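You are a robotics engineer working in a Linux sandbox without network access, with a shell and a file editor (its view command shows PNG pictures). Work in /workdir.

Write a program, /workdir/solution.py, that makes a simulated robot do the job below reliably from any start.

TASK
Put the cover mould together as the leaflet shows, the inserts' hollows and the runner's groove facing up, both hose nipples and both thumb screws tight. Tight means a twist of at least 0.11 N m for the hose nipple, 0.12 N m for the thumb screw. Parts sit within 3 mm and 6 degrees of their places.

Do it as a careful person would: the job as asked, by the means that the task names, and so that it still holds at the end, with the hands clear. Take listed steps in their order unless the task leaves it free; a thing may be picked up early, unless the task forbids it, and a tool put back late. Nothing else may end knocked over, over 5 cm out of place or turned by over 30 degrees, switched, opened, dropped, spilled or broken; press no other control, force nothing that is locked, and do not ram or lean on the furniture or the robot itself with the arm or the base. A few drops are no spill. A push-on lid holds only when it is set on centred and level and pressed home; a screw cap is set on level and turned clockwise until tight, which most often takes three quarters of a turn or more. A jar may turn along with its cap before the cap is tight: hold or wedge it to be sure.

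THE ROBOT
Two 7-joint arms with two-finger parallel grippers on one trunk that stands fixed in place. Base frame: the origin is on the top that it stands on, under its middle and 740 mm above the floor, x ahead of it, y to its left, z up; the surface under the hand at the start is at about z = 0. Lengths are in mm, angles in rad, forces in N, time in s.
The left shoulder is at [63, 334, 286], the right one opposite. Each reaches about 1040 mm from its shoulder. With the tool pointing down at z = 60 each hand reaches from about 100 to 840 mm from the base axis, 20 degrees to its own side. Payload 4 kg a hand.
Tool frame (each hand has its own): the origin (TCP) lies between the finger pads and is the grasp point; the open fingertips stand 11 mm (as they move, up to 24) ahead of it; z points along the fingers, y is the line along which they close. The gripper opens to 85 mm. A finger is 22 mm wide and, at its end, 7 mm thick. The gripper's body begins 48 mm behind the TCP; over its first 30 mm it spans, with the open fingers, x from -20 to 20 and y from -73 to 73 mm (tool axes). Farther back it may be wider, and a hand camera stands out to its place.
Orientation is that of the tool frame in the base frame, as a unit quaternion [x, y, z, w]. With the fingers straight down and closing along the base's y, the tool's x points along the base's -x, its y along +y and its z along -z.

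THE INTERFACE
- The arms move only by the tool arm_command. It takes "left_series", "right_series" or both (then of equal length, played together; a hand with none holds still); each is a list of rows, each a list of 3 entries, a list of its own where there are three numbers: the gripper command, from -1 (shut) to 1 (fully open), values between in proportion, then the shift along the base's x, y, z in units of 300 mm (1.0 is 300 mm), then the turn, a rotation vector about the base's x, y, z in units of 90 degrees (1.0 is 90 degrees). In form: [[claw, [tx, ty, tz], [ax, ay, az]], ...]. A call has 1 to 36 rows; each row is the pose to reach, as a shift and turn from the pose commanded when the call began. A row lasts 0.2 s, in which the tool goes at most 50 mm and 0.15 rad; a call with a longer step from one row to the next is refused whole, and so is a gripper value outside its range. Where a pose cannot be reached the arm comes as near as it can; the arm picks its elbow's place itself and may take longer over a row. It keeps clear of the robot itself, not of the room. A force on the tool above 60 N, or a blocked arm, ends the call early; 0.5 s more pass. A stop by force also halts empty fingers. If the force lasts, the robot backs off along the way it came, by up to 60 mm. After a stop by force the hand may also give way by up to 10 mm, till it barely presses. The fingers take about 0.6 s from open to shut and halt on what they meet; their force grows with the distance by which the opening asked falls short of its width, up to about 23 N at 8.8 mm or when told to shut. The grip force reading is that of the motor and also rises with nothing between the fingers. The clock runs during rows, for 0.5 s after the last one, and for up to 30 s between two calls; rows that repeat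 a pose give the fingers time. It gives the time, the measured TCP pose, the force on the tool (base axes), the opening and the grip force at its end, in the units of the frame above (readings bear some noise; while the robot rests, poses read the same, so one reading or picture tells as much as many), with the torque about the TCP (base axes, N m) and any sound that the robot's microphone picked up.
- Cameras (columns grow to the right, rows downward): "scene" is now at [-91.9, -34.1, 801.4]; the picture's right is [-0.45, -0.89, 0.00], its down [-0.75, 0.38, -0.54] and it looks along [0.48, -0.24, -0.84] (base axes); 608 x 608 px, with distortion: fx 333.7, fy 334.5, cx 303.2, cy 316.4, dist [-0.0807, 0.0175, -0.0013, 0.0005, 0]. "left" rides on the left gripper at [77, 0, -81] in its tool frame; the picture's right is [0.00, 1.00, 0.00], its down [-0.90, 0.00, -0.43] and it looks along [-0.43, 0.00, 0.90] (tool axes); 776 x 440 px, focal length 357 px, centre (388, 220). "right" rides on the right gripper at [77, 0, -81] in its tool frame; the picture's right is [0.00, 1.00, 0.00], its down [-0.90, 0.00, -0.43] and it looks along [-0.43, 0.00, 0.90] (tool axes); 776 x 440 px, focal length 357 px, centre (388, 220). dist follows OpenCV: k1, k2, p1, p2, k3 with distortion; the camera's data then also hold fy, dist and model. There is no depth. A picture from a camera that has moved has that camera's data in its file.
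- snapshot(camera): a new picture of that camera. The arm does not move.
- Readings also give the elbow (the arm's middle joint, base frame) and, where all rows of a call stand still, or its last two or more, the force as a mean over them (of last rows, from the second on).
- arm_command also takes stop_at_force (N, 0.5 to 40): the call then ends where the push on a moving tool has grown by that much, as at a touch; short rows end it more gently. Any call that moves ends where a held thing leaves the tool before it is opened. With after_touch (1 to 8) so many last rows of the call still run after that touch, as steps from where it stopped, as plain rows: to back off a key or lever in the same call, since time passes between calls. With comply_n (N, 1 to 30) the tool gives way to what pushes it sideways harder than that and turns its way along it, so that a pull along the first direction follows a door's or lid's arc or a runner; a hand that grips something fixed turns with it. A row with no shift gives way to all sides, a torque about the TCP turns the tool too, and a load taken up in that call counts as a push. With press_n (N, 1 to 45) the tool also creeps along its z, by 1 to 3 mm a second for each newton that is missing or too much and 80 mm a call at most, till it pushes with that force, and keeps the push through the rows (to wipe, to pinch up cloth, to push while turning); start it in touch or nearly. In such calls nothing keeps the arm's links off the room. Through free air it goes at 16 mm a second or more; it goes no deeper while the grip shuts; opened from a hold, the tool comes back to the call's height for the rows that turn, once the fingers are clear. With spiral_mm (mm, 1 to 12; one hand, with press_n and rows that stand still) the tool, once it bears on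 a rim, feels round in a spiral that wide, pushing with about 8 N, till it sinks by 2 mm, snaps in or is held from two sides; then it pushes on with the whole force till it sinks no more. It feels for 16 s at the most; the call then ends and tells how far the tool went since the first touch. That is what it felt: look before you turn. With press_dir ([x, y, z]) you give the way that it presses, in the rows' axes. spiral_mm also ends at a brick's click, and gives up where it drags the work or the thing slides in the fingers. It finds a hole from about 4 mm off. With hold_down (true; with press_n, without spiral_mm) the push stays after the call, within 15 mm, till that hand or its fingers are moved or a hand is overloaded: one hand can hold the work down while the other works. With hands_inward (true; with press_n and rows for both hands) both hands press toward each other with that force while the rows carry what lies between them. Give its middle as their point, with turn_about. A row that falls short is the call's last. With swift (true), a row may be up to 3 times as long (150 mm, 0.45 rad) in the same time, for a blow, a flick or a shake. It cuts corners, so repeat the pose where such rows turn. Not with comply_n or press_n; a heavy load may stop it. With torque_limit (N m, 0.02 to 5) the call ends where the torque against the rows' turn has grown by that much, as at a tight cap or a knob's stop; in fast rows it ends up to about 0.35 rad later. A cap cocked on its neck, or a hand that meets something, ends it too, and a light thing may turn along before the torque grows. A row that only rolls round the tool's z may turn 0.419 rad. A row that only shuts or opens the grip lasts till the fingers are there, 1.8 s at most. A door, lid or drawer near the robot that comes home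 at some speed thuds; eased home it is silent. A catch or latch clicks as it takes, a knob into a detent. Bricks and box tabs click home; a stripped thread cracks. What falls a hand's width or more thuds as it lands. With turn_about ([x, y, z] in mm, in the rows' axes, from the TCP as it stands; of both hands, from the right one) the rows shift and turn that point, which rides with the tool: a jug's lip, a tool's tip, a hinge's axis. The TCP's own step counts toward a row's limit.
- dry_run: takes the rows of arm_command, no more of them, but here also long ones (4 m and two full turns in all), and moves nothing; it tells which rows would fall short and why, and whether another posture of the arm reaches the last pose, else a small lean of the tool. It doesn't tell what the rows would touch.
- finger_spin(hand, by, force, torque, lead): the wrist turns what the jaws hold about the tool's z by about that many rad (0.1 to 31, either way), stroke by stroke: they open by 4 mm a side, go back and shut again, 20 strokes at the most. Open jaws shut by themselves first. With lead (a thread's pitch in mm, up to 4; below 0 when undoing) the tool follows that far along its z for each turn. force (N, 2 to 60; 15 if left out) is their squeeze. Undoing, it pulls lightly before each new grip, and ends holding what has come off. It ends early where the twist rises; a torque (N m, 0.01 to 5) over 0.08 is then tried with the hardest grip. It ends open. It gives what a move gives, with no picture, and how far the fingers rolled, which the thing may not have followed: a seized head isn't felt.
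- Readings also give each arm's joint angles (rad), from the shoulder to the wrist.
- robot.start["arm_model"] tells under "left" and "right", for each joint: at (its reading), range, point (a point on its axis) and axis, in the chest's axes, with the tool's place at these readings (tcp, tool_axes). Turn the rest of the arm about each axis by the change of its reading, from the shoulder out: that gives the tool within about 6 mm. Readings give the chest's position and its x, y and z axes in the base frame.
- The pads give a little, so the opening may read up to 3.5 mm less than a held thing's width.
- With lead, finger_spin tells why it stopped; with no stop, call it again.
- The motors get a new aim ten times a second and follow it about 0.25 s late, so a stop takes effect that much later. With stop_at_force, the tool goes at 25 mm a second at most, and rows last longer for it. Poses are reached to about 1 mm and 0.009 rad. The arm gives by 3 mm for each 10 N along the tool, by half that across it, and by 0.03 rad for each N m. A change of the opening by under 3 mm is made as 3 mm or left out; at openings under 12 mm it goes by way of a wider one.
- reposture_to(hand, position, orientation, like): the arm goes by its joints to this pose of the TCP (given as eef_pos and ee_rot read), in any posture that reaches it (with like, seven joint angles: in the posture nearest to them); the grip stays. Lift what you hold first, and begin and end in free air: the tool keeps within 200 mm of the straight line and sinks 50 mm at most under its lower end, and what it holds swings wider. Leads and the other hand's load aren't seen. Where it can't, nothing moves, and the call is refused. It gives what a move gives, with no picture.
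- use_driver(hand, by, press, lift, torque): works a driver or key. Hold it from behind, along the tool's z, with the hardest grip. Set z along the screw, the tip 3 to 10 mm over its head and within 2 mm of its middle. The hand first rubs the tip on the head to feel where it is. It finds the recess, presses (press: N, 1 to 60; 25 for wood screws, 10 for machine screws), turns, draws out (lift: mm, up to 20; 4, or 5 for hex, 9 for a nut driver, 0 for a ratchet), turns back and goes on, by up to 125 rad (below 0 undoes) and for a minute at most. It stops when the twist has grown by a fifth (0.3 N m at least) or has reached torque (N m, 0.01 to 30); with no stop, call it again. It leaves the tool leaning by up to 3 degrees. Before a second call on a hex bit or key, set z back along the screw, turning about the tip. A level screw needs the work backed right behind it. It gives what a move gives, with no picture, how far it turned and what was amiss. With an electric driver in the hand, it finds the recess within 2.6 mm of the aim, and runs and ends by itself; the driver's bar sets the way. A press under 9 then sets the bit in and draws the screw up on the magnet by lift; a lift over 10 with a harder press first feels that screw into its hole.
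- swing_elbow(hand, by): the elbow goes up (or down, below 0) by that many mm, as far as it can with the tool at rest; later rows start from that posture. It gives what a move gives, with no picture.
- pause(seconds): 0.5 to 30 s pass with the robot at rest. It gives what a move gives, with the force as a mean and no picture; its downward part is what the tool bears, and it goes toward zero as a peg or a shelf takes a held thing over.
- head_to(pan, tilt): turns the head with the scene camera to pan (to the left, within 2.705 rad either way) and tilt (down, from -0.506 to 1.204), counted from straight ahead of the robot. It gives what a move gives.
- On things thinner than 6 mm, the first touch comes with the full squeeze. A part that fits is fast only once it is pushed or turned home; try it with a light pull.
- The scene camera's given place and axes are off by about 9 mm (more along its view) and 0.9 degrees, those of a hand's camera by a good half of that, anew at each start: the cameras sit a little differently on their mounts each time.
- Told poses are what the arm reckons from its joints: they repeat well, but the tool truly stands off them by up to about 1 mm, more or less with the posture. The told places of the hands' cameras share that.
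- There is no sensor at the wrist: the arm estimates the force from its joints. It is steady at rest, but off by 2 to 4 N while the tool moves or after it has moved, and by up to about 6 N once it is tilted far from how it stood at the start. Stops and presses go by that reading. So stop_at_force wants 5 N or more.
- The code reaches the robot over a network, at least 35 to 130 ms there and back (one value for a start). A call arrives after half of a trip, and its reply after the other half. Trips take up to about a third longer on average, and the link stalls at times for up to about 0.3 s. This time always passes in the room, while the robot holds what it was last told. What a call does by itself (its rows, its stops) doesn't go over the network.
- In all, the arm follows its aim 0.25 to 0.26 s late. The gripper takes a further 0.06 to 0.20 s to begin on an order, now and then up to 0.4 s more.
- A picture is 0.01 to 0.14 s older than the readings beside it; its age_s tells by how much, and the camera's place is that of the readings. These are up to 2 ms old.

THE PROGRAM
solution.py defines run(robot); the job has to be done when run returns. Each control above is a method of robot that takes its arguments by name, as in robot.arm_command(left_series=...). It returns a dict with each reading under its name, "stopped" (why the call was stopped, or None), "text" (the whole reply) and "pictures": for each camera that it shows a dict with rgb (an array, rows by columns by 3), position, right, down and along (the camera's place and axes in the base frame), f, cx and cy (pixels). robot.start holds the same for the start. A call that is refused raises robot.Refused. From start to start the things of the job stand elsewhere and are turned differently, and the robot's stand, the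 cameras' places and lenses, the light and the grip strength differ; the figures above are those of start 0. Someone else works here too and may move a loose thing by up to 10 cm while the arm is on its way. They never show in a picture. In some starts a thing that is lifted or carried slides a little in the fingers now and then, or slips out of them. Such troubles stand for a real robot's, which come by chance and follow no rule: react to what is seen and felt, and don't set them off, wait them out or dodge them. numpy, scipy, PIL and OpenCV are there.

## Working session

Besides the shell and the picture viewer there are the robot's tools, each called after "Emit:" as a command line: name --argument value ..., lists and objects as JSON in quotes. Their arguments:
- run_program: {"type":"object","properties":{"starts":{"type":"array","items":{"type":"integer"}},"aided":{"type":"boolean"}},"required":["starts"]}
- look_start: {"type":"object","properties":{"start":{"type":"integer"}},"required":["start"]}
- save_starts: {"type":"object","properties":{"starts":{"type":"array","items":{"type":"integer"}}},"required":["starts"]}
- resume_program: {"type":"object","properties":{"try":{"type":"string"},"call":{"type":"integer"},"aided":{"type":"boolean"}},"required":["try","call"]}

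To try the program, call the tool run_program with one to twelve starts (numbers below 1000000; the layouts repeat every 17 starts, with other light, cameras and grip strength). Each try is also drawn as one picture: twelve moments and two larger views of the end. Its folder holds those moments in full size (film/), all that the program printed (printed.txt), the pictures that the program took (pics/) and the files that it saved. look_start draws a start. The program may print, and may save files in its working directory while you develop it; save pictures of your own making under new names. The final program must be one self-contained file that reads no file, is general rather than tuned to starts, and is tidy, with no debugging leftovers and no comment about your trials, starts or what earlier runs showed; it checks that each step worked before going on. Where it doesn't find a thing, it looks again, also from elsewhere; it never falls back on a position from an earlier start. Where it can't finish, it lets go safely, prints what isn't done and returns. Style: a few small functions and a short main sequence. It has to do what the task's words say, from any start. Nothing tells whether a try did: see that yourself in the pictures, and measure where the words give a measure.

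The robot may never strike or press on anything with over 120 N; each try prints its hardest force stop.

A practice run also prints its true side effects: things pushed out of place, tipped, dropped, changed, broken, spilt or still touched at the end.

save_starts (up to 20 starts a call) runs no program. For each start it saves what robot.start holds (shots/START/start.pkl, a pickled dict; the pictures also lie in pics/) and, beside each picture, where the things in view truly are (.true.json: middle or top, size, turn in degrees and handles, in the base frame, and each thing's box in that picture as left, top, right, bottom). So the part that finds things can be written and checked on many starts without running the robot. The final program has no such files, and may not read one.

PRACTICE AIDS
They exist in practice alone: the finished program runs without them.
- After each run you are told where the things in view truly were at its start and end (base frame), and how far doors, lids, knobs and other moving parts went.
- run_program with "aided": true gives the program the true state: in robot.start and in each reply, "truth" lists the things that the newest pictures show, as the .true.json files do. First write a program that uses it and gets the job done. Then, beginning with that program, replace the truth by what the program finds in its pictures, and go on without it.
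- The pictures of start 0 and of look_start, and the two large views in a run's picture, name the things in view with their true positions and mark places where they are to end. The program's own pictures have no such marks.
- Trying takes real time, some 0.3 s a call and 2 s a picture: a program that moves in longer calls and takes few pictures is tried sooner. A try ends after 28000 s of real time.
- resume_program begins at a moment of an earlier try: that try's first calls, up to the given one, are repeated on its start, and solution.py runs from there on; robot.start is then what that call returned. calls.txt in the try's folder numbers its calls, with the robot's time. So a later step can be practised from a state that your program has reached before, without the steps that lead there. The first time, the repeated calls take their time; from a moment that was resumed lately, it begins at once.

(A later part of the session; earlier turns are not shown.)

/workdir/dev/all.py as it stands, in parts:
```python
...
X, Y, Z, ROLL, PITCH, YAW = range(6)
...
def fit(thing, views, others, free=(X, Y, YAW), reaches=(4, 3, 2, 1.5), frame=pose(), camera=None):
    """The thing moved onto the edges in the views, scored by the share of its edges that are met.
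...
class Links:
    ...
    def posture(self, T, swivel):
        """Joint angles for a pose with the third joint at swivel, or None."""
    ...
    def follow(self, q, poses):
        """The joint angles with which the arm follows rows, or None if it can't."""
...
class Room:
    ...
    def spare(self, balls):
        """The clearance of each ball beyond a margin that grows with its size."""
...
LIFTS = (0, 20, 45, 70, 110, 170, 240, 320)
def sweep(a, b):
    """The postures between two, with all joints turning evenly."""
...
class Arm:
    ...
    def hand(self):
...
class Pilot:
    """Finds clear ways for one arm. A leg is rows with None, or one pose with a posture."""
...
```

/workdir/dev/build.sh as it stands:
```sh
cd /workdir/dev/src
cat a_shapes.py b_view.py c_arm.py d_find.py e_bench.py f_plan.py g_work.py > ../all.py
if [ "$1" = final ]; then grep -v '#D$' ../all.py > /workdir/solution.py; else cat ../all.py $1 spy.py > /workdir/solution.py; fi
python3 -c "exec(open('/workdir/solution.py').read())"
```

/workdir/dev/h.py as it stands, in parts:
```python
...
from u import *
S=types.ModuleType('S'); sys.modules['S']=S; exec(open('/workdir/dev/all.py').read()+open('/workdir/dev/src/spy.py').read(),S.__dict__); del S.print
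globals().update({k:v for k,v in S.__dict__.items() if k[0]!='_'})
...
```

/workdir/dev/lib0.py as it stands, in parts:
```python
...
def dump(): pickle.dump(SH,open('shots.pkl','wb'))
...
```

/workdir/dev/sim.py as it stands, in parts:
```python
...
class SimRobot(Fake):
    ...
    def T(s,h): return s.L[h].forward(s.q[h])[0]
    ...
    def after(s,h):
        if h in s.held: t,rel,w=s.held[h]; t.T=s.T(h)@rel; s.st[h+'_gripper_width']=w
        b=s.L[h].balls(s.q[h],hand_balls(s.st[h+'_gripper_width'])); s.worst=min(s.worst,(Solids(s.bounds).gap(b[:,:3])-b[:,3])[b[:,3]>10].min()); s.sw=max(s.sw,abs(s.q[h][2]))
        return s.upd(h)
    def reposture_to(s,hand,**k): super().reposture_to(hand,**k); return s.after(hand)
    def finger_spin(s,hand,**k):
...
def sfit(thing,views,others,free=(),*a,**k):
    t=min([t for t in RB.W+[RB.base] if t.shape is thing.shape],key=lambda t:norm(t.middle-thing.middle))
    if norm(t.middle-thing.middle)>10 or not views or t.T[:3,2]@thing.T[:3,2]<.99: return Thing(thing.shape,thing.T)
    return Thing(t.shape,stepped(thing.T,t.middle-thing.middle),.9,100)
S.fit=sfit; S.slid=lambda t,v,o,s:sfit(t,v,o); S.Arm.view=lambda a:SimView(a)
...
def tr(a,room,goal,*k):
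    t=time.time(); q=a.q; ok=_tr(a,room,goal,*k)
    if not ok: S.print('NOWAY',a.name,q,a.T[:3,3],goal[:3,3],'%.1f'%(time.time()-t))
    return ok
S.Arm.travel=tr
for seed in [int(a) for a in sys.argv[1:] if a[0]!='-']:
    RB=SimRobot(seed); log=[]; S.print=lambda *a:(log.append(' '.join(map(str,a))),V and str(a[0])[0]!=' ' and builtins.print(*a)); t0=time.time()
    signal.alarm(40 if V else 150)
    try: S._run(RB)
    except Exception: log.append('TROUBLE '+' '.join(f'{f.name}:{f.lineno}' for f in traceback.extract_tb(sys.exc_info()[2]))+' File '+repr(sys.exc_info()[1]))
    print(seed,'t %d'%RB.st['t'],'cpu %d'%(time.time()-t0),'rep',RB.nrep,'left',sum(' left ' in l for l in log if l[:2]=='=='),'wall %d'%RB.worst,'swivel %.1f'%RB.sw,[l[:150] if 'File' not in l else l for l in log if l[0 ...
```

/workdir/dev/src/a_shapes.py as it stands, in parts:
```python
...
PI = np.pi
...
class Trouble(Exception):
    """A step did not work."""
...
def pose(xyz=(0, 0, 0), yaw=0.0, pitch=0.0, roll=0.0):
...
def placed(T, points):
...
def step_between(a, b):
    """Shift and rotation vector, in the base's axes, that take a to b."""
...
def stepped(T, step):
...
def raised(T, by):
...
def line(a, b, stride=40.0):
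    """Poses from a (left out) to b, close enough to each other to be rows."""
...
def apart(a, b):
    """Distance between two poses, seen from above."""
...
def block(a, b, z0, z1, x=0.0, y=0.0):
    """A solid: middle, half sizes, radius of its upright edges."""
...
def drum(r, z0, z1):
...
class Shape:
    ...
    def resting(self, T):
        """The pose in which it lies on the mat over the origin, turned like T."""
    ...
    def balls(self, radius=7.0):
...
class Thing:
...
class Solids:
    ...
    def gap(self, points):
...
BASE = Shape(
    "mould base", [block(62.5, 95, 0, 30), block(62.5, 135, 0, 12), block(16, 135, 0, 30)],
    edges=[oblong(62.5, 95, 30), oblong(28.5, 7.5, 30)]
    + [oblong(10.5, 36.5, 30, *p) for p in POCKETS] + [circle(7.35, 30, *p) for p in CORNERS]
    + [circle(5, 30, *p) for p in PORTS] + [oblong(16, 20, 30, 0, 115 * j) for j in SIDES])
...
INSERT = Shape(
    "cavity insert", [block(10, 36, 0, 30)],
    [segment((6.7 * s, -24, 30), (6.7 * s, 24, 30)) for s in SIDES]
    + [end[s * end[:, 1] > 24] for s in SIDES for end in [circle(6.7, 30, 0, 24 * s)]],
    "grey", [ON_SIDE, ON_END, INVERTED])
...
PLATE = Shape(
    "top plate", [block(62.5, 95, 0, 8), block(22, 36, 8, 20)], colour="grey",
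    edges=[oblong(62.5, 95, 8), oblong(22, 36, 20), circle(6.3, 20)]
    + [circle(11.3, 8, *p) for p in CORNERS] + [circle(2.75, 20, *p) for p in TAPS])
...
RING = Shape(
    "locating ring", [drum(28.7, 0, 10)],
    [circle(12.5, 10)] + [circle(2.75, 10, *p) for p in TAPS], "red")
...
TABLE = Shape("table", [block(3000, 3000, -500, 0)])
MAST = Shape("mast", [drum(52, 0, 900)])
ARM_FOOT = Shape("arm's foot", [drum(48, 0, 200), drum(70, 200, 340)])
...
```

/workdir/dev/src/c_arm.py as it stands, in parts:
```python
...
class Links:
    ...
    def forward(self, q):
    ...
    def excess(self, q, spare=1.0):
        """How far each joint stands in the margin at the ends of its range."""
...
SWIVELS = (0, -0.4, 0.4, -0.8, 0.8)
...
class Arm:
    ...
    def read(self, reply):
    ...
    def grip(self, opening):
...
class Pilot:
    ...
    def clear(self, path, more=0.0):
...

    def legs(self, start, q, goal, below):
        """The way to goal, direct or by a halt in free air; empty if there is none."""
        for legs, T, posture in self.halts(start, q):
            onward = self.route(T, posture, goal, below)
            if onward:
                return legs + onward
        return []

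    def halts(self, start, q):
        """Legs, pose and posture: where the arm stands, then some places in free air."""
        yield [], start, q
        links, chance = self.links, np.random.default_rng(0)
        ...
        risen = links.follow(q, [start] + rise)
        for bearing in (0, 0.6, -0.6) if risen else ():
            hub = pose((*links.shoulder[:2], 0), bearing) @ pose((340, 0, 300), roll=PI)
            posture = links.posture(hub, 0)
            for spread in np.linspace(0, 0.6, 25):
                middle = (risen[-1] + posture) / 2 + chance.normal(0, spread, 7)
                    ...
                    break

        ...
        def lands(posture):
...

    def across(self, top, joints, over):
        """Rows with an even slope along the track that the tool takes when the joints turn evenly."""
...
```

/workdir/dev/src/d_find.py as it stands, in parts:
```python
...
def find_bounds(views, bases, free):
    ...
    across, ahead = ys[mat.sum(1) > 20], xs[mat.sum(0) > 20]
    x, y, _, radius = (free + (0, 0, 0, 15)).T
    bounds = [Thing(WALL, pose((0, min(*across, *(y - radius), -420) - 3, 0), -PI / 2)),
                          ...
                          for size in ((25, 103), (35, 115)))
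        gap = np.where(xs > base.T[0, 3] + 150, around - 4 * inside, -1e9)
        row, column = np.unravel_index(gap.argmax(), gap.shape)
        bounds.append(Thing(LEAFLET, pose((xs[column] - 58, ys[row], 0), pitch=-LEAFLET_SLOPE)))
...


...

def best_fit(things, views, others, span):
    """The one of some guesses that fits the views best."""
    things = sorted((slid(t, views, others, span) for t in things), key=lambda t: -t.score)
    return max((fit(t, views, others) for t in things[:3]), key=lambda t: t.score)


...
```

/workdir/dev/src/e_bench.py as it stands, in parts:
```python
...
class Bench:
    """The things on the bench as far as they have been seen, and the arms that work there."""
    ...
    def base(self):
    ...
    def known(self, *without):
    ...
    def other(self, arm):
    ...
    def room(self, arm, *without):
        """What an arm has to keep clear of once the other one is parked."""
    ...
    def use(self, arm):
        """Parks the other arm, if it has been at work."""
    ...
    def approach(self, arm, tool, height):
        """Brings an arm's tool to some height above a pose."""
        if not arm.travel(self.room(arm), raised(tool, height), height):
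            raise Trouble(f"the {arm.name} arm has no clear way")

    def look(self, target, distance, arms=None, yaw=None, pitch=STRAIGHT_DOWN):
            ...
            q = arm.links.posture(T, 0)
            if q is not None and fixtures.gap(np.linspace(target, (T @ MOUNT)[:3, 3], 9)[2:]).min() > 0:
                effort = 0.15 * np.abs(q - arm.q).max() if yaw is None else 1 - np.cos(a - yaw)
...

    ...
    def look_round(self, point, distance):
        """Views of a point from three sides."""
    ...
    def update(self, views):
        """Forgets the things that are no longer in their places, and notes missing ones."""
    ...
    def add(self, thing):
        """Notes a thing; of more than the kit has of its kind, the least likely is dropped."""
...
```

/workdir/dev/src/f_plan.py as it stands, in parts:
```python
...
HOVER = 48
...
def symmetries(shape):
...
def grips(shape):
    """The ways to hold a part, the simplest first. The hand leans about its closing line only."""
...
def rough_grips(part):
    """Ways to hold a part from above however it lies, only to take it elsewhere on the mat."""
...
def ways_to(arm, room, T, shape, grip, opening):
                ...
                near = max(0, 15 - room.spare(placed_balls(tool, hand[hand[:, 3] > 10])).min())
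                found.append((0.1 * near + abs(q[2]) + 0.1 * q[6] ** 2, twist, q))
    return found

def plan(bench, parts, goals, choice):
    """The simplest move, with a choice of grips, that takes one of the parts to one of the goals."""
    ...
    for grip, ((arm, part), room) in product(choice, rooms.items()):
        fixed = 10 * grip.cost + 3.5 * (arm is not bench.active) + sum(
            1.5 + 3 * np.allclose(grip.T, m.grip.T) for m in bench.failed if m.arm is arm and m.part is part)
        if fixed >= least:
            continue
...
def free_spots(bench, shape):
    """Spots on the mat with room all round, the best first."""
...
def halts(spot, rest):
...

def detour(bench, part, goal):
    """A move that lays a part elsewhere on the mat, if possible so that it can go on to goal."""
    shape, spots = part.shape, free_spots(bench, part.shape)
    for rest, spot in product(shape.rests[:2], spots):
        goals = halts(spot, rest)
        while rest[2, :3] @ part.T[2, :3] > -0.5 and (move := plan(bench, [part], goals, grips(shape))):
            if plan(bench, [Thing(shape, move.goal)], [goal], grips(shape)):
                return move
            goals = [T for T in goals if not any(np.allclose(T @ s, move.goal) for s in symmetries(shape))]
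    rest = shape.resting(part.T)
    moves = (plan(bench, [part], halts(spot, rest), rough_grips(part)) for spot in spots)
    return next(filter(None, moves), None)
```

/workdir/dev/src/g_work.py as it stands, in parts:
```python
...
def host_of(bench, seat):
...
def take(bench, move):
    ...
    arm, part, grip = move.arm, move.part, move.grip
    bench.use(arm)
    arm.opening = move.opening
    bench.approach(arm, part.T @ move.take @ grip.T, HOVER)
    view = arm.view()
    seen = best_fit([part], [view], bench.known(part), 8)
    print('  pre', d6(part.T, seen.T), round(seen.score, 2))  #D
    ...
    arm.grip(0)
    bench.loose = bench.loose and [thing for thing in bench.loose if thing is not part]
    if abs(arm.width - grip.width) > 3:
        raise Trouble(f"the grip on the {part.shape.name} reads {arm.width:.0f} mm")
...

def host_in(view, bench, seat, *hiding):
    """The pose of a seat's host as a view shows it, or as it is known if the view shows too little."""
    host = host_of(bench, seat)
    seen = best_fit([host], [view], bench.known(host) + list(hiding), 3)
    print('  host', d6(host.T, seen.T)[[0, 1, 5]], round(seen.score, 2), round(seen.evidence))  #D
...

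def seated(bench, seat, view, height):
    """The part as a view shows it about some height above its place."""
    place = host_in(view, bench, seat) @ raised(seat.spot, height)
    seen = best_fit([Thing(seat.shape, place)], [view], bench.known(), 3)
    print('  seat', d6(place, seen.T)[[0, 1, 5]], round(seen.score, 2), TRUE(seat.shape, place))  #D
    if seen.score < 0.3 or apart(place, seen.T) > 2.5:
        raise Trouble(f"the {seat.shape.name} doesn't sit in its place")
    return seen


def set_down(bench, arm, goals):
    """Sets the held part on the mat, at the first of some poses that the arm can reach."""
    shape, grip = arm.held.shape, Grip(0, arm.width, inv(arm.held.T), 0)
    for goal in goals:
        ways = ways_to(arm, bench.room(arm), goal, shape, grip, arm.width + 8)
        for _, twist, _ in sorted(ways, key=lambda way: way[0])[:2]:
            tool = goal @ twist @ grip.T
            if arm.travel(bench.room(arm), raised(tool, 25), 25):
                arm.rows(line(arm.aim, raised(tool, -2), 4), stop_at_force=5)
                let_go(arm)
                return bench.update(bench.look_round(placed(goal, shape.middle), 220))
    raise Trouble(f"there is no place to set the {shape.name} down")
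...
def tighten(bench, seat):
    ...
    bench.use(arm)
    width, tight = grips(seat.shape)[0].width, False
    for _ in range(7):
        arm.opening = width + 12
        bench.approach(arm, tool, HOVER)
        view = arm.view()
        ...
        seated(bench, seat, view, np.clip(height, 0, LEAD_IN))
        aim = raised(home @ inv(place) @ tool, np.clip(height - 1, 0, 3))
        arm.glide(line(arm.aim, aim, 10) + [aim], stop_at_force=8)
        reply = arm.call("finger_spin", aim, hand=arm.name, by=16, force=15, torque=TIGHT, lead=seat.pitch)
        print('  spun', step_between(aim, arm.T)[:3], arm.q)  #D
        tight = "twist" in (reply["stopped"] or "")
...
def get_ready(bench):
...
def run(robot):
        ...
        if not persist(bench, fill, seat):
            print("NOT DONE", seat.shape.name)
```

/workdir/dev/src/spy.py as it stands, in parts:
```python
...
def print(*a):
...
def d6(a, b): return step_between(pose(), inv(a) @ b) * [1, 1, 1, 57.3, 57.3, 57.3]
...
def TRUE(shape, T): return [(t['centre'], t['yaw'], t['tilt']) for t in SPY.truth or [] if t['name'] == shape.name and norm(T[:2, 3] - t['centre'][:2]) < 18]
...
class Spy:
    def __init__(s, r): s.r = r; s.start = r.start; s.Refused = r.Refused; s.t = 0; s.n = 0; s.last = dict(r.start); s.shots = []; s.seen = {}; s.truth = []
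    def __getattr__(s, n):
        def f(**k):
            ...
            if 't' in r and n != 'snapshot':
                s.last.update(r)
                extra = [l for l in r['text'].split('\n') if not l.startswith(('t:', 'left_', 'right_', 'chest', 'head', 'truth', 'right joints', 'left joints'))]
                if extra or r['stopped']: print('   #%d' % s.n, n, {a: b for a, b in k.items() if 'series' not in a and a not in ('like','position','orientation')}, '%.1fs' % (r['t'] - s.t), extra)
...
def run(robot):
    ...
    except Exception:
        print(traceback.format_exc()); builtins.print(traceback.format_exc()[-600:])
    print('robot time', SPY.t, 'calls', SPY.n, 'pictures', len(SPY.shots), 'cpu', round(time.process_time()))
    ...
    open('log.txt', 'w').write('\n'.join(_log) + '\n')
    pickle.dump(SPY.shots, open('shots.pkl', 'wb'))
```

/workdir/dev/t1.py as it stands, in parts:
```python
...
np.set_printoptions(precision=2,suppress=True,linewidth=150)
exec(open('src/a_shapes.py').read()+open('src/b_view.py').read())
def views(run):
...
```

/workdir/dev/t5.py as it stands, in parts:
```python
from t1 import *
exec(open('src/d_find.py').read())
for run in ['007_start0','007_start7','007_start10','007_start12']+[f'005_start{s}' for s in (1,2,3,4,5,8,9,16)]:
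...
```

```bash
cd /workdir/dev; python3 - <<'E'
p='src/a_shapes.py'; s=open(p).read()
s=s.replace('[drum(52, 0, 900)]','[drum(52, 0, 400), block(60, 40, 400, 900, x=-100)]')
open(p,'w').write(s)
p='src/c_arm.py'; s=open(p).read()
s=s.replace('''        for bearing in (0, 0.6, -0.6) if risen else ():
            hub = pose((*links.shoulder[:2], 0), bearing) @ pose((340, 0, 300), roll=PI)''','''        for bearing, yaw in product((0.3, -0.3), (0, 2, -2)) if risen else ():
            hub = pose((*links.shoulder[:2], 0), bearing) @ pose((340, 0, 300), yaw, roll=PI)''')
s=s.replace("np.linspace(0, 0.6, 25)","np.linspace(0, 0.6, 25) if self.clear([posture] * 2) else ()")
open(p,'w').write(s)
p='src/e_bench.py'; s=open(p).read()
s=s.replace('''            if q is not None and fixtures''','''            if q is not None and q[1] > -0.2 and abs(q[0]) < 1.9 and fixtures''')
open(p,'w').write(s)
s=open('sim.py').read()
s=s.replace("[l[:150] if","sum(l[:2]=='=>' for l in log),'NOTDONE',sum(l[:8]=='NOT DONE' for l in log),[l[:130] if").replace("[:3],flush","[:2],flush")
open('sim.py','w').write(s)
E
sh build.sh; export OMP_NUM_THREADS=1; (python3 -u sim.py 2 3 5 7 9 11 13 15 2>&1| cut -c1-400 & python3 -u sim.py 1 4 16 6 8 10 12 14 | cut -c1-400; wait)
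```

```text
2 t 1121 cpu 27 rep 17 left 6 wall 10 swivel 1.2 0 NOTDONE 0 ['NOWAY left [ 1.24  0.55  0.23  1.78 -0.29  0.8  -1.85] [251.84 -93.81 122.44] [ 308.75 -258.34  115.17] 2.9', 'TROUBLE the left arm has no clear way [251.84 -93.81 122.44] 21.97035451442674 # 0']
3 t 1061 cpu 35 rep 15 left 0 wall -25 swivel 1.2 0 NOTDONE 0 ['NOWAY left [ 1.33  1.15 -0.09  0.57  0.09  1.42 -2.38] [ 205.44 -349.12  103.02] [105.89 595.97 340.  ] 3.3', 'NOWAY left [ 1.33  1.15 -0.09  0.57  0.09  1.42 -2.38] [ 205.44 -349.12  103.02] [157.84 581.55 340.  ] 3.2']
5 t 1094 cpu 21 rep 18 left 8 wall 7 swivel 1.2 0 NOTDONE 0 []
7 t 1137 cpu 59 rep 19 left 5 wall 5 swivel 1.1 0 NOTDONE 0 ['NOWAY left [ 1.36  1.05 -0.    0.86  0.    1.23 -0.41] [ 196.09 -317.03   81.22] [305.44 100.88  83.22] 7.4', 'TROUBLE the left arm has no clear way [ 196.09 -317.03   81.22] 21.18189007781024 # 0']
9 t 1083 cpu 21 rep 14 left 5 wall 10 swivel 1.0 0 NOTDONE 0 ['NOWAY left [ 0.99  0.56 -0.14  1.77 -0.02  0.77 -2.09] [251.84 -93.81 122.44] [ 308.75 -258.34  115.17] 2.4', 'TROUBLE the left arm has no clear way [251.84 -93.81 122.44] 21.970354514440494 # 0']
11 t 1122 cpu 29 rep 20 left 8 wall 5 swivel 1.0 0 NOTDONE 0 ['NOWAY left [ 1.32  0.56  0.35  1.78 -0.38  0.82 -1.77] [251.84 -93.81 122.44] [ 308.75 -258.34  115.17] 3.1', 'TROUBLE the left arm has no clear way [251.84 -93.81 122.44] 21.970354514420208 # 0']
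13 t 1077 cpu 20 rep 16 left 4 wall 12 swivel 1.2 0 NOTDONE 0 []
15 t 1045 cpu 21 rep 10 left 5 wall 17 swivel 1.5 0 NOTDONE 0 []
1 t 1031 cpu 23 rep 15 left 0 wall 6 swivel 1.3 0 NOTDONE 0 []
4 t 1155 cpu 46 rep 22 left 0 wall 13 swivel 1.3 1 NOTDONE 0 ['NOWAY left [ 1.04  0.93 -0.98  1.62  1.05  0.95  2.17] [  59.25 -224.27   92.99] [ 355.01 -304.72   69.99] 9.2', 'TROUBLE there is no place to set the cavity insert down [  59.25 -224.27   92.99] 20.000000000017067 # 0']
16 t 1145 cpu 67 rep 20 left 3 wall 8 swivel 1.5 0 NOTDONE 1 ['NOWAY right [ 0.54  0.19 -0.23  2.41  0.22  0.61  0.83] [ 241.94 -197.69  123.8 ] [  16.43 -411.22   81.55] 5.4', 'TROUBLE the right arm has no clear way [ 241.94 -197.69  123.8 ] 35.57139739265328 # 0']
6 t 1203 cpu 31 rep 20 left 3 wall 5 swivel 1.5 0 NOTDONE 0 ['NOWAY left [ 1.35  1.25  0.09  0.47 -0.02  0.99 -0.16] [ 275.06 -482.56   93.74] [ 189.35 -318.51   93.29] 0.7', 'TROUBLE the left arm has no clear way [ 275.06 -482.56   93.74] 85.0 # 0']
8 t 1114 cpu 53 rep 15 left 4 wall 12 swivel 1.6 0 NOTDONE 1 ['NOWAY left [ 1.32  0.99  0.15  0.96 -0.13  0.99 -0.01] [ 280.85 -346.55  103.35] [  32.22 -216.25   92.99] 3.4', 'TROUBLE the left arm has no clear way [ 280.85 -346.55  103.35] 85.0 # 0']
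10 t 1105 cpu 15 rep 19 left 4 wall 6 swivel 1.0 0 NOTDONE 0 []
12 t 1086 cpu 18 rep 15 left 2 wall 14 swivel 1.3 0 NOTDONE 0 []
14 t 1101 cpu 19 rep 12 left 4 wall 14 swivel 1.0 0 NOTDONE 0 []
```

```bash
cd /workdir/dev; python3 - <<'E'
p='src/d_find.py'; s=open(p).read()
s=s.replace("(free + (0, 0, 0, 15)).T","(free * (1, 1, 1, 0.8)).T")
open(p,'w').write(s)
s=open('sim.py').read()
s=s.replace("    return ok\n","""    if not ok and '-d' in sys.argv:
        L=a.links; P=Pilot(L,a.hand(),room); start=a.aim
        def why(path):
            if not path: return 'X'
            B=np.array([L.balls(x,a.hand()) for x in path]); sp=room.spare(B); i,j=np.unravel_index(sp.argmin(),sp.shape)
            return 'ok' if sp.min()>-3 else '%d@%d/%d b%d%s'%(sp.min(),i,len(B),j,'S' if room.solids.gap(B[i,j,None,:3])[0]-1.15*B[i,j,3]<-3 else 'A')
        print('to',goal[:3,3],'other',room.other[8,:3].round())
        for lift in LIFTS[::2]:
            level=min(start[2,3],goal[2,3])+lift; top,over=(raised(T,max(level-T[2,3],0)) for T in(start,goal)); po=L.posture(over,0); ri=L.follow(q,[start]+line(start,top))
            print('  ',lift,'rise',why(ri),po is not None and ('fall',why(L.follow(po,[over]+line(over,goal))),'beyond',bool(L.follow(po,[over]+line(over,raised(goal,-sum(k))))),ri and why(sweep(ri[-1],po))))
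        raise TimeoutError
    return ok
""")
s=s.replace("        return s.upd(h)\n    def reposture","        if s.worst<0 and '-d' in sys.argv: raise ValueError(str((s.q[h],s.T(h)[:3,3])))\n        return s.upd(h)\n    def reposture")
open('sim.py','w').write(s)
E
sh build.sh; export OMP_NUM_THREADS=1; (python3 -u sim.py -d 2 7 4 8 2>&1| grep -v cpu >o1 & python3 -u sim.py -d 3 16 6 | cut -c1-330 >o2; wait); cat o1 o2
```

```text
to [ 308.75 -258.34  115.17] other [ 330. -330.  410.]
   0 rise ok ('fall', '-3@1/2 b7A', 'beyond', True, '-3@34/35 b7A')
   45 rise ok ('fall', '-18@0/3 b11A', 'beyond', True, '-18@35/36 b11A')
   110 rise ok ('fall', '-54@0/4 b9A', 'beyond', True, '-57@34/36 b9A')
   240 rise ok ('fall', '-86@0/8 b9A', 'beyond', True, '-86@36/37 b9A')
to [305.44 100.88  83.22] other [ 330. -330.  410.]
   0 rise ok ('fall', 'ok', 'beyond', True, '-24@5/23 b7A')
   45 rise ok ('fall', 'ok', 'beyond', True, '-21@4/24 b7A')
   110 rise ok ('fall', 'ok', 'beyond', True, '-43@5/24 b11A')
   240 rise X ('fall', 'ok', 'beyond', True, None)
to [ 355.01 -304.72   69.99] other [ 106. -596.  410.]
   0 rise ok ('fall', 'ok', 'beyond', True, '-15@10/18 b48S')
   45 rise ok ('fall', 'ok', 'beyond', True, '-5@4/18 b7A')
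   110 rise ok ('fall', 'ok', 'beyond', True, '-19@4/20 b7A')
   240 rise -14@4/7 b71S False
to [  32.22 -216.25   92.99] other [ 106. -596.  410.]
   0 rise ok ('fall', '-20@1/2 b3S', 'beyond', True, '-80@13/22 b11S')
   45 rise ok ('fall', '-21@2/3 b3S', 'beyond', True, '-86@15/23 b11S')
   110 rise ok ('fall', '-25@0/4 b25S', 'beyond', True, '-88@13/23 b9S')
   240 rise X ('fall', '-26@0/8 b7A', 'beyond', True, None)
to [105.89 595.97 340.  ] other [ 106. -596.  410.]
   0 rise ok ('fall', 'ok', 'beyond', True, '-47@18/47 b10S')
   45 rise ok ('fall', 'ok', 'beyond', True, '-46@18/47 b10S')
   110 rise X ('fall', 'ok', 'beyond', True, None)
   240 rise X ('fall', 'ok', 'beyond', True, None)
3 t 561 cpu 17 rep 12 left 0 wall 9 swivel 0.8 0 NOTDONE 0 ['NOWAY left [ 1.33  1.15 -0.09  0.57  0.09  1.42 -2.38] [ 205.44 -349.12  103.02] [105.89 595.97 340.  ] 2.7', 'TROUBLE <module>:89 run:1438 persist:1418 fill:1393 fetch:1384 take:1199 use:910 tr:83 File TimeoutError()']
to [  16.43 -411.22   81.55] other [106. 596. 410.]
   0 rise ok ('fall', 'ok', 'beyond', True, '-132@37/56 b7S')
   45 rise ok ('fall', 'ok', 'beyond', True, '-129@37/56 b7S')
   110 rise ok ('fall', '-4@0/4 b36S', 'beyond', True, '-128@37/55 b7S')
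   240 rise ok ('fall', '-10@2/7 b27S', 'beyond', True, '-128@36/54 b7S')
16 t 713 cpu 29 rep 16 left 2 wall 10 swivel 1.4 0 NOTDONE 0 ['NOWAY right [ 0.54  0.19 -0.23  2.41  0.22  0.61  0.83] [ 241.94 -197.69  123.8 ] [  16.43 -411.22   81.55] 5.3', 'TROUBLE <module>:89 run:1438 persist:1418 fill:1393 fetch:1384 take:1201 approach:918 tr:83 File TimeoutError()']
to [ 189.35 -318.51   93.29] other [ 106. -596.  410.]
   0 rise ok ('fall', 'ok', 'beyond', True, 'ok')
   45 rise ok ('fall', '-8@0/3 b37S', 'beyond', True, '-9@22/23 b37S')
   110 rise X ('fall', '-18@0/4 b36S', 'beyond', True, None)
   240 rise X ('fall', '-18@1/8 b36S', 'beyond', True, None)
6 t 214 cpu 7 rep 9 left 1 wall 5 swivel 0.6 0 NOTDONE 0 ['NOWAY left [ 1.35  1.25  0.09  0.47 -0.02  0.99 -0.16] [ 275.06 -482.56   93.74] [ 189.35 -318.51   93.29] 0.7', 'TROUBLE <module>:89 run:1438 persist:1418 fill:1393 fetch:1384 take:1201 approach:918 tr:83 File TimeoutError()']
```

```bash
cd /workdir/dev; python3 - <<'E'
p='src/c_arm.py'; s=open(p).read()
a=s.index('    def legs('); b=s.index('    def across(')
s=s[:a]+'''    def lands(self, q, fall, below):
        path = self.links.follow(q, fall)
        beyond = path and self.links.follow(path[-1], fall[-1:] + line(fall[-1], raised(fall[-1], -below)))
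        return self.clear(path) and self.clear(beyond, -60)

    def legs(self, start, q, goal, below):
        """A low way up, across and down with the elbow up, else one round what is in between."""
        links, blocked = self.links, []
        for lift, swivel in sorted(product(LIFTS, SWIVELS), key=lambda way: way[0] + 250 * abs(way[1])):
            level = min(start[2, 3], goal[2, 3]) + lift
            top, over = (raised(T, max(level - T[2, 3], 0)) for T in (start, goal))
            rise, fall = [start] + line(start, top), [over] + line(over, goal) + [goal]
            posture = links.posture(over, swivel)
            risen = posture is not None and links.follow(q, rise)
            if risen and self.lands(posture, fall, below):
                joints = sweep(risen[-1], posture)
                poses = self.across(top, joints, over)
                path = links.follow(risen[-1], poses)
                if (path and np.abs(path[-1] - posture).max() < 0.65 and self.clear(risen + path)
                        and self.lands(path[-1], fall, below)):
                    return [(rise + [top] + poses + fall, None)]
                if self.clear(risen + joints) and self.clear(joints, 10):
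                    return [(rise, None), *self.by_joints([risen[-1], posture]), (fall, None)]
                if self.clear(risen) and self.clear([posture] * 2):
                    blocked.append((rise, risen[-1], posture, fall))
        for rise, first, last, fall in blocked[::len(blocked) // 3 + 1]:
            postures = self.roundabout(first, last)
            if postures:
                return [(rise, None), *self.by_joints(postures), (fall, None)]
        return []

    def by_joints(self, postures):
        stops = [q for a, b in zip(postures, postures[1:])
                 for q in np.linspace(a, b, int(np.abs(b - a)[:6].max()) + 2)[1:]]
        return [([self.links.forward(q)[0]], q) for q in stops]

    def roundabout(self, first, last):
        """Postures from first to last, found by growing a tree of clear sweeps from each."""
        chance, trees = np.random.default_rng(0), [[[first]], [[last]]]
        for k in range(300):
            mine, theirs = trees[k % 2], trees[1 - k % 2]
            wish = first + chance.random(7) * (last - first) + chance.normal(0, 0.5, 7)
            branch = min(mine, key=lambda b: norm(b[-1] - wish))
            q = branch[-1] + chance.uniform(0.1, 1) * (wish - branch[-1])
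            if not self.links.excess(q).any() and self.clear(sweep(branch[-1], q), 10):
                mine.append(branch + [q])
                near = min(theirs, key=lambda b: norm(b[-1] - q))
                if self.clear(sweep(near[-1], q), 10):
                    return (mine[-1] + near[::-1])[::1 - 2 * (k % 2)]
        return []

'''+s[b:]
open(p,'w').write(s)
p='src/f_plan.py'; s=open(p).read()
s=s.replace('''                found.append((0.1 * near + abs(q[2]) + 0.1 * q[6] ** 2, twist, q))''','''                over = max(0, -tool[1, 3] * np.sign(arm.links.shoulder[1]) - 150)
                found.append((0.1 * near + over / 50 + abs(q[2]) + 0.1 * q[6] ** 2, twist, q))''')
s=s.replace('''        fixed = 10 * grip.cost + 3.5 * (arm is not bench.active) + sum(
            1.5 + 3 * np.allclose(grip.T, m.grip.T) for m in bench.failed if m.arm is arm and m.part is part)
''','''        fixed = 10 * grip.cost + 2 * (arm is not bench.active) + 2 * (not arm.camera.calibrated)
        fixed += sum(1.5 + 3 * np.allclose(grip.T, move.grip.T)
                     for move in bench.tried if move.arm is arm and move.part is part)
''')
open(p,'w').write(s)
for p in ('src/e_bench.py','src/g_work.py'):
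    s=open(p).read().replace('.failed','.tried'); open(p,'w').write(s)
E
sh build.sh; export OMP_NUM_THREADS=1; (python3 -u sim.py 2 3 5 7 9 11 13 15 2>&1| cut -c1-200 & python3 -u sim.py 1 4 16 6 8 10 12 14 | cut -c1-200; wait)
```

```text
2 t 1131 cpu 17 rep 21 left 6 wall 10 swivel 1.2 0 NOTDONE 0 []
3 t 1061 cpu 26 rep 28 left 0 wall -25 swivel 1.2 0 NOTDONE 0 []
5 t 1010 cpu 18 rep 15 left 0 wall 7 swivel 1.2 0 NOTDONE 0 ['NOWAY right [-0.34 -0.02 -0.04  1.75 -0.    1.41 -2.85] [ 351.07 -414.88  345.2 ] [ 359.48 -309.48  413.93] 1.8']
7 t 1100 cpu 24 rep 29 left 5 wall 6 swivel 1.0 0 NOTDONE 0 []
9 t 1089 cpu 15 rep 25 left 1 wall 6 swivel 1.1 0 NOTDONE 0 []
11 t 1110 cpu 21 rep 30 left 4 wall 11 swivel 1.0 0 NOTDONE 0 []
13 t 1098 cpu 21 rep 26 left 9 wall 7 swivel 1.6 0 NOTDONE 0 []
15 t 1018 cpu 21 rep 20 left 0 wall 17 swivel 1.6 0 NOTDONE 0 []
1 t 1114 cpu 20 rep 36 left 2 wall 6 swivel 1.3 0 NOTDONE 0 ['NOWAY right [-2.24 -0.75 -1.29  1.71 -0.72  1.66 -2.17] [ 414.18 -351.26  303.73] [366.19 -20.   253.83] 2.3']
4 t 1139 cpu 31 rep 34 left 0 wall 13 swivel 1.3 1 NOTDONE 0 []
16 t 1164 cpu 70 rep 36 left 2 wall 8 swivel 1.4 0 NOTDONE 1 ['NOWAY right [-1.44 -0.39 -0.76  2.01 -0.27  1.42 -2.38] [ 262.27 -377.42  315.98] [ 292.39 -246.85  422.31] 3.6', 'NOWAY right [-1.44 -0.
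6 t 1119 cpu 25 rep 37 left 1 wall 5 swivel 1.4 0 NOTDONE 0 []
8 t 1073 cpu 33 rep 49 left 0 wall 12 swivel 1.4 0 NOTDONE 0 []
10 t 1108 cpu 17 rep 26 left 4 wall 6 swivel 1.0 0 NOTDONE 0 []
12 t 1089 cpu 20 rep 23 left 1 wall 14 swivel 1.3 0 NOTDONE 0 []
14 t 1121 cpu 26 rep 29 left 2 wall 14 swivel 1.5 0 NOTDONE 0 []
```

```bash
cd /workdir/dev; python3 - <<'E'
p='src/g_work.py'; s=open(p).read()
a=s.index('def seated('); b=s.index('def set_down(')
s=s[:a]+'''def seated(bench, seat, view, height):
    """The part at some height above its place; if one view doesn't show it so, three more decide."""
    place = host_in([view], bench, seat) @ raised(seat.spot, height)
    seen = best_fit([Thing(seat.shape, place)], [view], bench.known(), 3)
    print('  seat', d6(place, seen.T)[[0, 1, 5]], round(seen.score, 2), TRUE(seat.shape, place))  #D
    if seen.score > 0.4 and apart(place, seen.T) < 1.5:
        return seen
    views = bench.look_round(placed(place, (0, 0, seat.shape.height)), 120 + seat.shape.radius)
    place = host_in(views, bench, seat) @ raised(seat.spot, height)
    askew = [Thing(seat.shape, stepped(place, (0, 0, z, a, b, 0)))
             for z in np.arange(-height, seat.depth + 4, 4) for a, b in product((0, -0.2, 0.2), repeat=2)]
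    seen = best_fit(askew, views, bench.known(), 6, range(6))
    print('  second look', d6(place, seen.T), round(seen.score, 2), TRUE(seat.shape, place))  #D
    if seen.score > 0.35:
        if norm(seen.middle - placed(place, seat.shape.middle)) < 2.4 and seen.T[2, 2] > np.cos(0.085):
            return seen
        bench.add(seen)
    raise Trouble(f"the {seat.shape.name} doesn't sit in its place")


'''+s[b:]
s=s.replace('''def host_in(view, bench, seat, *hiding):
    """The pose of a seat's host as a view shows it, or as it is known if the view shows too little."""''','''def host_in(views, bench, seat, *hiding):
    """The pose of a seat's host as some views show it, or as it is known if they show too little."""''')
s=s.replace("best_fit([host], [view], bench","best_fit([host], views, bench").replace("host_in(view,","host_in([view],")
s=s.replace("host_in([view], bench, seat) @ raised(seat.spot, height)","host_in([view], bench, seat, due) @ raised(seat.spot, height)").replace("host_in(views, bench, seat) @","host_in(views, bench, seat, due) @")
s=s.replace('''three more decide."""
''','''three more decide."""
    due = Thing(seat.shape, host_of(bench, seat).T @ raised(seat.spot, height))
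''')
s=s.replace("    bench.loose = bench.loose and [thing for thing in bench.loose if thing is not part]\n","    bench.loose = [thing for thing in bench.loose if thing is not part]\n")
s=s.replace('''    bench.use(arm)
    width, tight = grips(seat.shape)[0].width, False
    for _ in range(7):
        arm.opening = width + 12
''','''    width, tight = grips(seat.shape)[0].width, False
    for _ in range(7):
        arm.opening = width + 12
''')
s=s.replace('''        aim = raised(home @ inv(place) @ tool, np.clip(height - 1, 0, 3))
''','''        aim = raised(home @ inv(place) @ tool, np.clip(height - 1, 0, 3))
        bench.approach(arm, tool, HOVER)
''')
s=s.replace('''    bench.use(arm)
    arm.opening = move.opening
''','''    arm.opening = move.opening
''')
s=s.replace('''            print("NOT DONE", seat.shape.name)
''','''            print("NOT DONE", seat.shape.name)
            if seat.shape in (PLATE, RING, INSERT): break
''')
s=s.replace("print('  spun', step_between(aim, arm.T)[:3], arm.q)","print('  spun', step_between(aim, arm.T)[[0, 1, 2, 5]], arm.q[[2, 6]], [k for k in reply if 'roll' in k])")
open(p,'w').write(s)
p='src/e_bench.py'; s=open(p).read()
s=s.replace('''above a pose."""
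''','''above a pose."""
        self.use(arm)
''')
open(p,'w').write(s)
p='src/d_find.py'; s=open(p).read()
s=s.replace("def best_fit(things, views, others, span):","def best_fit(things, views, others, span, free=(X, Y, YAW)):").replace("fit(t, views, others) for t in things[:3]","fit(t, views, others, free) for t in things[:len(free)]")
open(p,'w').write(s)
p='src/spy.py'; s=open(p).read()
s=s.replace("builtins.print(traceback.format_exc()[-600:])","builtins.print(traceback.format_exc()[-150:])")
s=s.replace("s.last.update(r)\n","s.calls.append((s.n, n, k, {a: b for a, b in r.items() if a not in ('pictures', 'text', 'truth')})); s.last.update(r)\n").replace("s.shots = [];","s.shots = []; s.calls = [];")
s=s.replace("    pickle.dump(SPY.shots","    pickle.dump(SPY.calls, open('calls.pkl', 'wb'))\n    pickle.dump(SPY.shots")
s=s.replace("(r'-?\\b0","(r\"\\{'hand.*?\\}\", ''), ('the twist at the wrist rose to the torque asked for', 'TWIST'), ('the force on the tool changed.*tool got', 'TOUCH'), (r'-?\\b0")
open(p,'w').write(s)
E
sh build.sh; export OMP_NUM_THREADS=1; (python3 -u sim.py -d 3 2>&1| cut -c1-600 & python3 -u sim.py 201 205 | cut -c1-300; wait)
```

```text
3 t 655 cpu 20 rep 23 left 0 wall -1 swivel 0.8 0 NOTDONE 0 ["TROUBLE <module>:89 run:1452 persist:1432 fill:1407 fetch:1398 take:1204 approach:920 tr:71 travel:654 glide:617 rows:596 call:580 arm_command:44 after:28 File ValueError('(array([-0.45,  0.63,  0.2 ,  1.8 , -0.11,  0.82,  0.47]), array([ 408.3 , -573.53,   81.8 ]))')"]
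201 t 1392 cpu 65 rep 52 left 4 wall 6 swivel 1.4 6 NOTDONE 0 ['NOWAY right [0.61 0.2  0.28 2.42 0.11 0.7  0.58] [ 253.06 -291.9   124.53] [  83.36 -567.26   81.8 ] 0.3', 'TROUBLE the right arm has no clear way [ 253.06 -291.9   124.53] 35.598212047492964 # 0']
205 t 906 cpu 114 rep 34 left 4 wall 9 swivel 1.3 20 NOTDONE 1 ['NOWAY right [-2.24 -0.75 -1.29  1.71 -0.72  1.66 -2.17] [ 414.18 -351.26  303.73] [366.19 -20.   253.83] 3.5', "TROUBLE the cavity insert can't be taken to its place as it lies [342.93 218.67 162.7 ] 38.0000000470491 # 0"]
```

```bash
cd /workdir/dev; cat > t9.py <<'E'
sys=__import__('sys'); sys.argv=sys.argv[:1]
from sim import *
import sim
RB=sim.RB=SimRobot(3); b=Bench(RB); get_ready(b); print([w.T[:2,3]-b.base.T[:2,3] for w in b.bounds])
E
export OMP_NUM_THREADS=1; sed -i 's/alarm(40 if V else 150)/alarm(100 if V else 250)/' sim.py; (python3 t9.py | tail -1 & python3 -u sim.py -v 205 | cut -c1-120 | head -14; wait) 2>&1 | head -20
```

```text
[array([-200., -417.]), array([-200., 1422.]), array([436., 470.]), array([426., 886.])]
NOWAY right [-2.24 -0.75 -1.29  1.71 -0.72  1.66 -2.17] [ 414.18 -351.26  303.73] [366.19 -20.   253.83] 2.1
calib right 5 [300. -20.   0.] -0.045 0.9 [0. 0. 0. 0. 0. 0.]
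missing [] [('runner bar', array([486., 131.,  28.]), 0.9), ('cavity insert', array([196., 106.,  36.]), 0.9), ('cavity 
== runner bar left [485.64 131.28  28.  ] 0.0 lean 0.80 w 14 # 0
calib left 5 [300. -20.   0.] -0.09 0.9 [0. 0. 0. 0. 0. 0.]
== cavity insert left [270.71 248.42  15.  ] 1.0 lean 0.10 w 20 # 0
== cavity insert left [545.44 364.38  36.  ] 0.0 lean 0.60 w 20 # 0
== cavity insert left [236.66 373.41  36.  ] 0.0 lean 0.80 w 20 # 0
=> cavity insert left [196.19 105.85  36.  ] 0.0 lean 1.57 w 20.0 # 0
=> cavity insert left [138.85 -25.54  34.  ] 0.0 lean 1.57 w 20.5 # 0
=> cavity insert left [341.49 217.23  34.  ] 0.0 lean 1.57 w 20.5 # 0
=> cavity insert left [142.45  14.3   34.  ] 0.0 lean 1.57 w 30.5 # 0
TROUBLE the cavity insert can't be taken to its place as it lies [342.93 218.67 162.7 ] 38.0000000470491 # 0
=> cavity insert left [341.49 217.23  34.  ] 0.0 lean 1.57 w 20.5 # 0
```

```bash
cd /workdir/dev; python3 - <<'E'
p='src/f_plan.py'; s=open(p).read()
a=s.index('def detour(')
s=s[:a]+'''def detour(bench, part, goal):
    """A move that lays a part elsewhere on the mat, if possible so that it can go on to goal."""
    shape, any_move = part.shape, None
    ways = [(rest, grips(shape)) for rest in shape.rests[:2] if rest[2, :3] @ part.T[2, :3] > -0.5]
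    ways.append((shape.resting(part.T), rough_grips(part)))
    for (rest, choice), spot in product(ways, free_spots(bench, shape)):
        goals = halts(spot, rest)
        while goals and (move := plan(bench, [part], goals, choice)):
            if plan(bench, [Thing(shape, move.goal)], [goal], grips(shape)):
                return move
            any_move = any_move or move
            goals = [T for T in goals if not any(np.allclose(T @ s, move.goal) for s in symmetries(shape))]
    return any_move
'''
open(p,'w').write(s)
p='src/d_find.py'; s=open(p).read()
s=s.replace('''        gap = np.where(xs > base.T[0, 3] + 150, around - 4 * inside, -1e9)
''','''        behind = (xs > base.T[0, 3] + 150) & (np.abs(ys - base.T[1, 3]) < 150)[:, None]
        gap = np.where(behind, around - 4 * inside, -1e9)
''')
open(p,'w').write(s)
s=open('sim.py').read()
s=s.replace("    return Thing(t.shape,stepped(","    if t.shape is BASE: return Thing(BASE,t.T,.9,100)\n    return Thing(t.shape,stepped(")
open('sim.py','w').write(s)
E
sh build.sh
```

```text
(no output)
```

Emit:
run_program --starts '[10,20,21,22]' --aided true

```text
start 10: the program ran to its end; ended at 1137 s after 409 calls; force stops 0; side effects: none; picture: runs/011_start10/film.png
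truly, at the start (base frame, mm): runner bar middle [541.0, 254.0, 15.0], turned 51.0 degrees; cavity insert middle [319.0, 264.0, 15.0], turned -137.0 degrees; cavity insert middle [475.0, 149.0, 15.0], turned 19.0 degrees; cavity insert middle [414.0, 356.0, 15.0], turned -123.0 degrees; cavity insert middle [66.0, 147.0, 15.0], turned 86.0 degrees; guide pillar middle [310.0, -213.0, 34.0], turned -90.0 degrees; guide pillar middle [310.0, -263.0, 34.0], turned -90.0 degrees; guide pillar middle [310.0, -313.0, 34.0], turned -90.0 degrees; guide pillar middle [310.0, -363.0, 34.0], turned -90.0 degrees; top plate middle [453.0, 17.0, 10.0], turned -91.0 degrees; guide bush middle [510.0, -117.0, 9.0], turned 99.0 degrees; guide bush middle [379.0, -226.0, 9.0], turned 163.0 degrees; guide bush middle [431.0, -384.0, 9.0], turned -155.0 degrees; guide bush middle [492.0, -176.0, 9.0], turned -85.0 degrees; sprue bush middle [126.0, 11.0, 15.0], turned 136.0 degrees; locating ring middle [545.0, -282.0, 5.0], turned -175.0 degrees
truly, at the end (base frame, mm): cavity insert middle [319.0, -67.0, 27.0], turned -90.0 degrees; cavity insert middle [281.0, 27.0, 27.0], turned -90.0 degrees; cavity insert middle [281.0, -67.0, 27.0], turned -90.0 degrees; cavity insert middle [319.0, 27.0, 27.0], turned 90.0 degrees; guide pillar middle [254.0, -98.0, 42.0], turned -61.0 degrees; guide pillar middle [254.0, 58.0, 42.0], turned -105.0 degrees; guide pillar middle [346.0, -98.0, 42.0], turned -6.0 degrees; guide pillar middle [346.0, 58.0, 42.0], turned 56.0 degrees; top plate middle [366.0, -18.0, 41.0], turned -165.0 degrees; guide bush middle [379.0, -226.0, 9.0], turned 163.0 degrees; guide bush middle [431.0, -384.0, 9.0], turned -155.0 degrees; sprue bush middle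 [126.0, 11.0, 15.0], turned 136.0 degrees; hose nipple middle [300.0, -141.0, 43.0], turned -24.0 degrees; hose nipple middle [300.0, 101.0, 43.0], turned 15.0 degrees; thumb screw middle [114.0, -227.0, 15.0], turned 137.0 degrees; thumb screw middle [165.0, -53.0, 15.0], turned 40.0 degrees
NOT DONE top plate; robot time 1137.3 calls 409 pictures 109 cpu 183

start 20: the program ran to its end; ended at 1598 s after 568 calls; force stops 0; side effects: wr white lead b is still touched; picture: runs/011_start20/film.png
truly, at the start (base frame, mm): runner bar middle [262.0, -162.0, 15.0], turned 1.0 degrees; cavity insert middle [68.0, -465.0, 15.0], turned -65.0 degrees; cavity insert middle [341.0, -144.0, 15.0], turned -113.0 degrees; cavity insert middle [313.0, -256.0, 15.0], turned -15.0 degrees; cavity insert middle [119.0, -235.0, 15.0], turned -175.0 degrees; guide pillar middle [210.0, -663.0, 34.0], turned -90.0 degrees; guide pillar middle [210.0, -713.0, 34.0], turned -90.0 degrees; guide pillar middle [210.0, -763.0, 34.0], turned -90.0 degrees; guide pillar middle [210.0, -813.0, 34.0], turned -90.0 degrees; top plate middle [360.0, -440.0, 10.0], turned -90.0 degrees; guide bush middle [389.0, -694.0, 9.0], turned 60.0 degrees; guide bush middle [407.0, -573.0, 9.0], turned 47.0 degrees; guide bush middle [2.0, -635.0, 9.0], turned 18.0 degrees; guide bush middle [265.0, -826.0, 9.0], turned -26.0 degrees; sprue bush middle [173.0, -851.0, 15.0], turned -13.0 degrees; locating ring middle [350.0, -792.0, 5.0], turned 142.0 degrees
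truly, at the end (base frame, mm): runner bar middle [200.0, -470.0, 27.0], turned -90.0 degrees; cavity insert middle [181.0, -423.0, 27.0], turned -90.0 degrees; cavity insert middle [219.0, -423.0, 27.0], turned 90.0 degrees; top plate middle [200.0, -470.0, 52.0], turned -90.0 degrees; hose nipple middle [200.0, -349.0, 43.0], turned -138.0 degrees; thumb screw middle [200.0, -491.0, 73.0], turned -155.0 degrees; white plug middle [169.0, 61.0, 6.0], turned -90.0 degrees; white plug middle [169.0, 30.0, 6.0], turned -90.0 degrees; orange plug middle [169.0, 94.0, 6.0], turned -90.0 degrees; yellow plug middle [169.0, -4.0, 6.0], turned -90.0 degrees; orange plug middle [169.0, 126.0, 6.0], turned -90.0 degrees; yellow plug middle [169.0, -36.0, 6.0], turned -90.0 degrees; white lead middle [282.0, 45.0, 3.0]; orange lead middle [283.0, 110.0, 3.0]
NOT DONE thumb screw; robot time 1597.8 calls 568 pictures 142 cpu 82

start 21: the program ran to its end; ended at 1723 s after 564 calls; force stops 0; side effects: wr chart tipped; th wiper tipped; th wiper was pushed out of place; wr chart was pushed out of place; md screw0 is still touched; picture: runs/011_start21/film.png
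truly, at the start (base frame, mm): runner bar middle [310.0, -310.0, 15.0], turned -55.0 degrees; cavity insert middle [59.0, -229.0, 15.0], turned -81.0 degrees; cavity insert middle [487.0, -237.0, 15.0], turned -57.0 degrees; cavity insert middle [223.0, -319.0, 15.0], turned -5.0 degrees; cavity insert middle [268.0, -158.0, 15.0], turned 164.0 degrees; guide pillar middle [260.0, -713.0, 34.0], turned -90.0 degrees; guide pillar middle [260.0, -763.0, 34.0], turned -90.0 degrees; guide pillar middle [260.0, -813.0, 34.0], turned -90.0 degrees; guide pillar middle [260.0, -863.0, 34.0], turned -90.0 degrees; top plate middle [400.0, -517.0, 10.0], turned -88.0 degrees; guide bush middle [35.0, -842.0, 9.0], turned -33.0 degrees; guide bush middle [449.0, -819.0, 9.0], turned -171.0 degrees; guide bush middle [143.0, -750.0, 9.0], turned -118.0 degrees; guide bush middle [527.0, -902.0, 9.0], turned 89.0 degrees; sprue bush middle [441.0, -374.0, 15.0], turned 90.0 degrees; locating ring middle [419.0, -743.0, 5.0], turned -85.0 degrees
truly, at the end (base frame, mm): cavity insert middle [269.0, -473.0, 27.0], turned -90.0 degrees; cavity insert middle [231.0, -473.0, 27.0], turned 90.0 degrees; guide pillar middle [296.0, -598.0, 42.0], turned 78.0 degrees; top plate middle [250.0, -519.0, 52.0], turned -91.0 degrees; guide bush middle [295.0, -598.0, 51.0], turned -82.0 degrees; sprue bush middle [250.0, -519.0, 57.0], turned 146.0 degrees; thumb screw middle [363.0, -527.0, 15.0], turned 137.0 degrees; mould base middle [250.0, -520.0, 15.0], turned -90.0 degrees; leaflet middle [589.0, -520.0, 133.0], turned -90.0 degrees
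NOT DONE thumb screw; robot time 1722.8 calls 564 pictures 147 cpu 340

start 22: the program ran to its end; ended at 2011 s after 674 calls; force stops 0; side effects: md screw0 is still touched; picture: runs/011_start22/film.png
truly, at the start (base frame, mm): runner bar middle [307.0, 194.0, 15.0], turned -93.0 degrees; cavity insert middle [317.0, 103.0, 15.0], turned -86.0 degrees; cavity insert middle [382.0, 148.0, 15.0], turned 98.0 degrees; cavity insert middle [211.0, 261.0, 15.0], turned -7.0 degrees; cavity insert middle [488.0, 52.0, 15.0], turned -147.0 degrees; guide pillar middle [310.0, -313.0, 34.0], turned -90.0 degrees; guide pillar middle [310.0, -363.0, 34.0], turned -90.0 degrees; guide pillar middle [310.0, -413.0, 34.0], turned -90.0 degrees; guide pillar middle [310.0, -463.0, 34.0], turned -90.0 degrees; top plate middle [460.0, -90.0, 10.0], turned -90.0 degrees; guide bush middle [371.0, -488.0, 9.0], turned -87.0 degrees; guide bush middle [143.0, -110.0, 9.0], turned -9.0 degrees; guide bush middle [406.0, -292.0, 9.0], turned 139.0 degrees; sprue bush middle [111.0, -216.0, 15.0], turned 174.0 degrees; locating ring middle [409.0, -391.0, 5.0], turned -136.0 degrees; hose nipple middle [522.0, -425.0, 20.0], turned -113.0 degrees
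truly, at the end (base frame, mm): runner bar middle [300.0, -120.0, 27.0], turned -90.0 degrees; cavity insert middle [280.0, -167.0, 27.0], turned -90.0 degrees; cavity insert middle [318.0, -167.0, 27.0], turned 90.0 degrees; cavity insert middle [319.0, -73.0, 27.0], turned -90.0 degrees; cavity insert middle [280.0, -73.0, 27.0], turned 90.0 degrees; guide pillar middle [346.0, -43.0, 42.0], turned 101.0 degrees; top plate middle [300.0, -125.0, 52.0], turned -90.0 degrees; hose nipple middle [300.0, 1.0, 43.0], turned -133.0 degrees; thumb screw middle [403.0, -146.0, 15.0], turned -21.0 degrees; thumb screw middle [472.0, -42.0, 15.0], turned -8.0 degrees; mould base middle [299.0, -120.0, 15.0], turned -90.0 degrees
NOT DONE hose nipple; NOT DONE thumb screw; NOT DONE thumb screw; robot time 2010.5 calls 673 pictures 163 cpu 550
```

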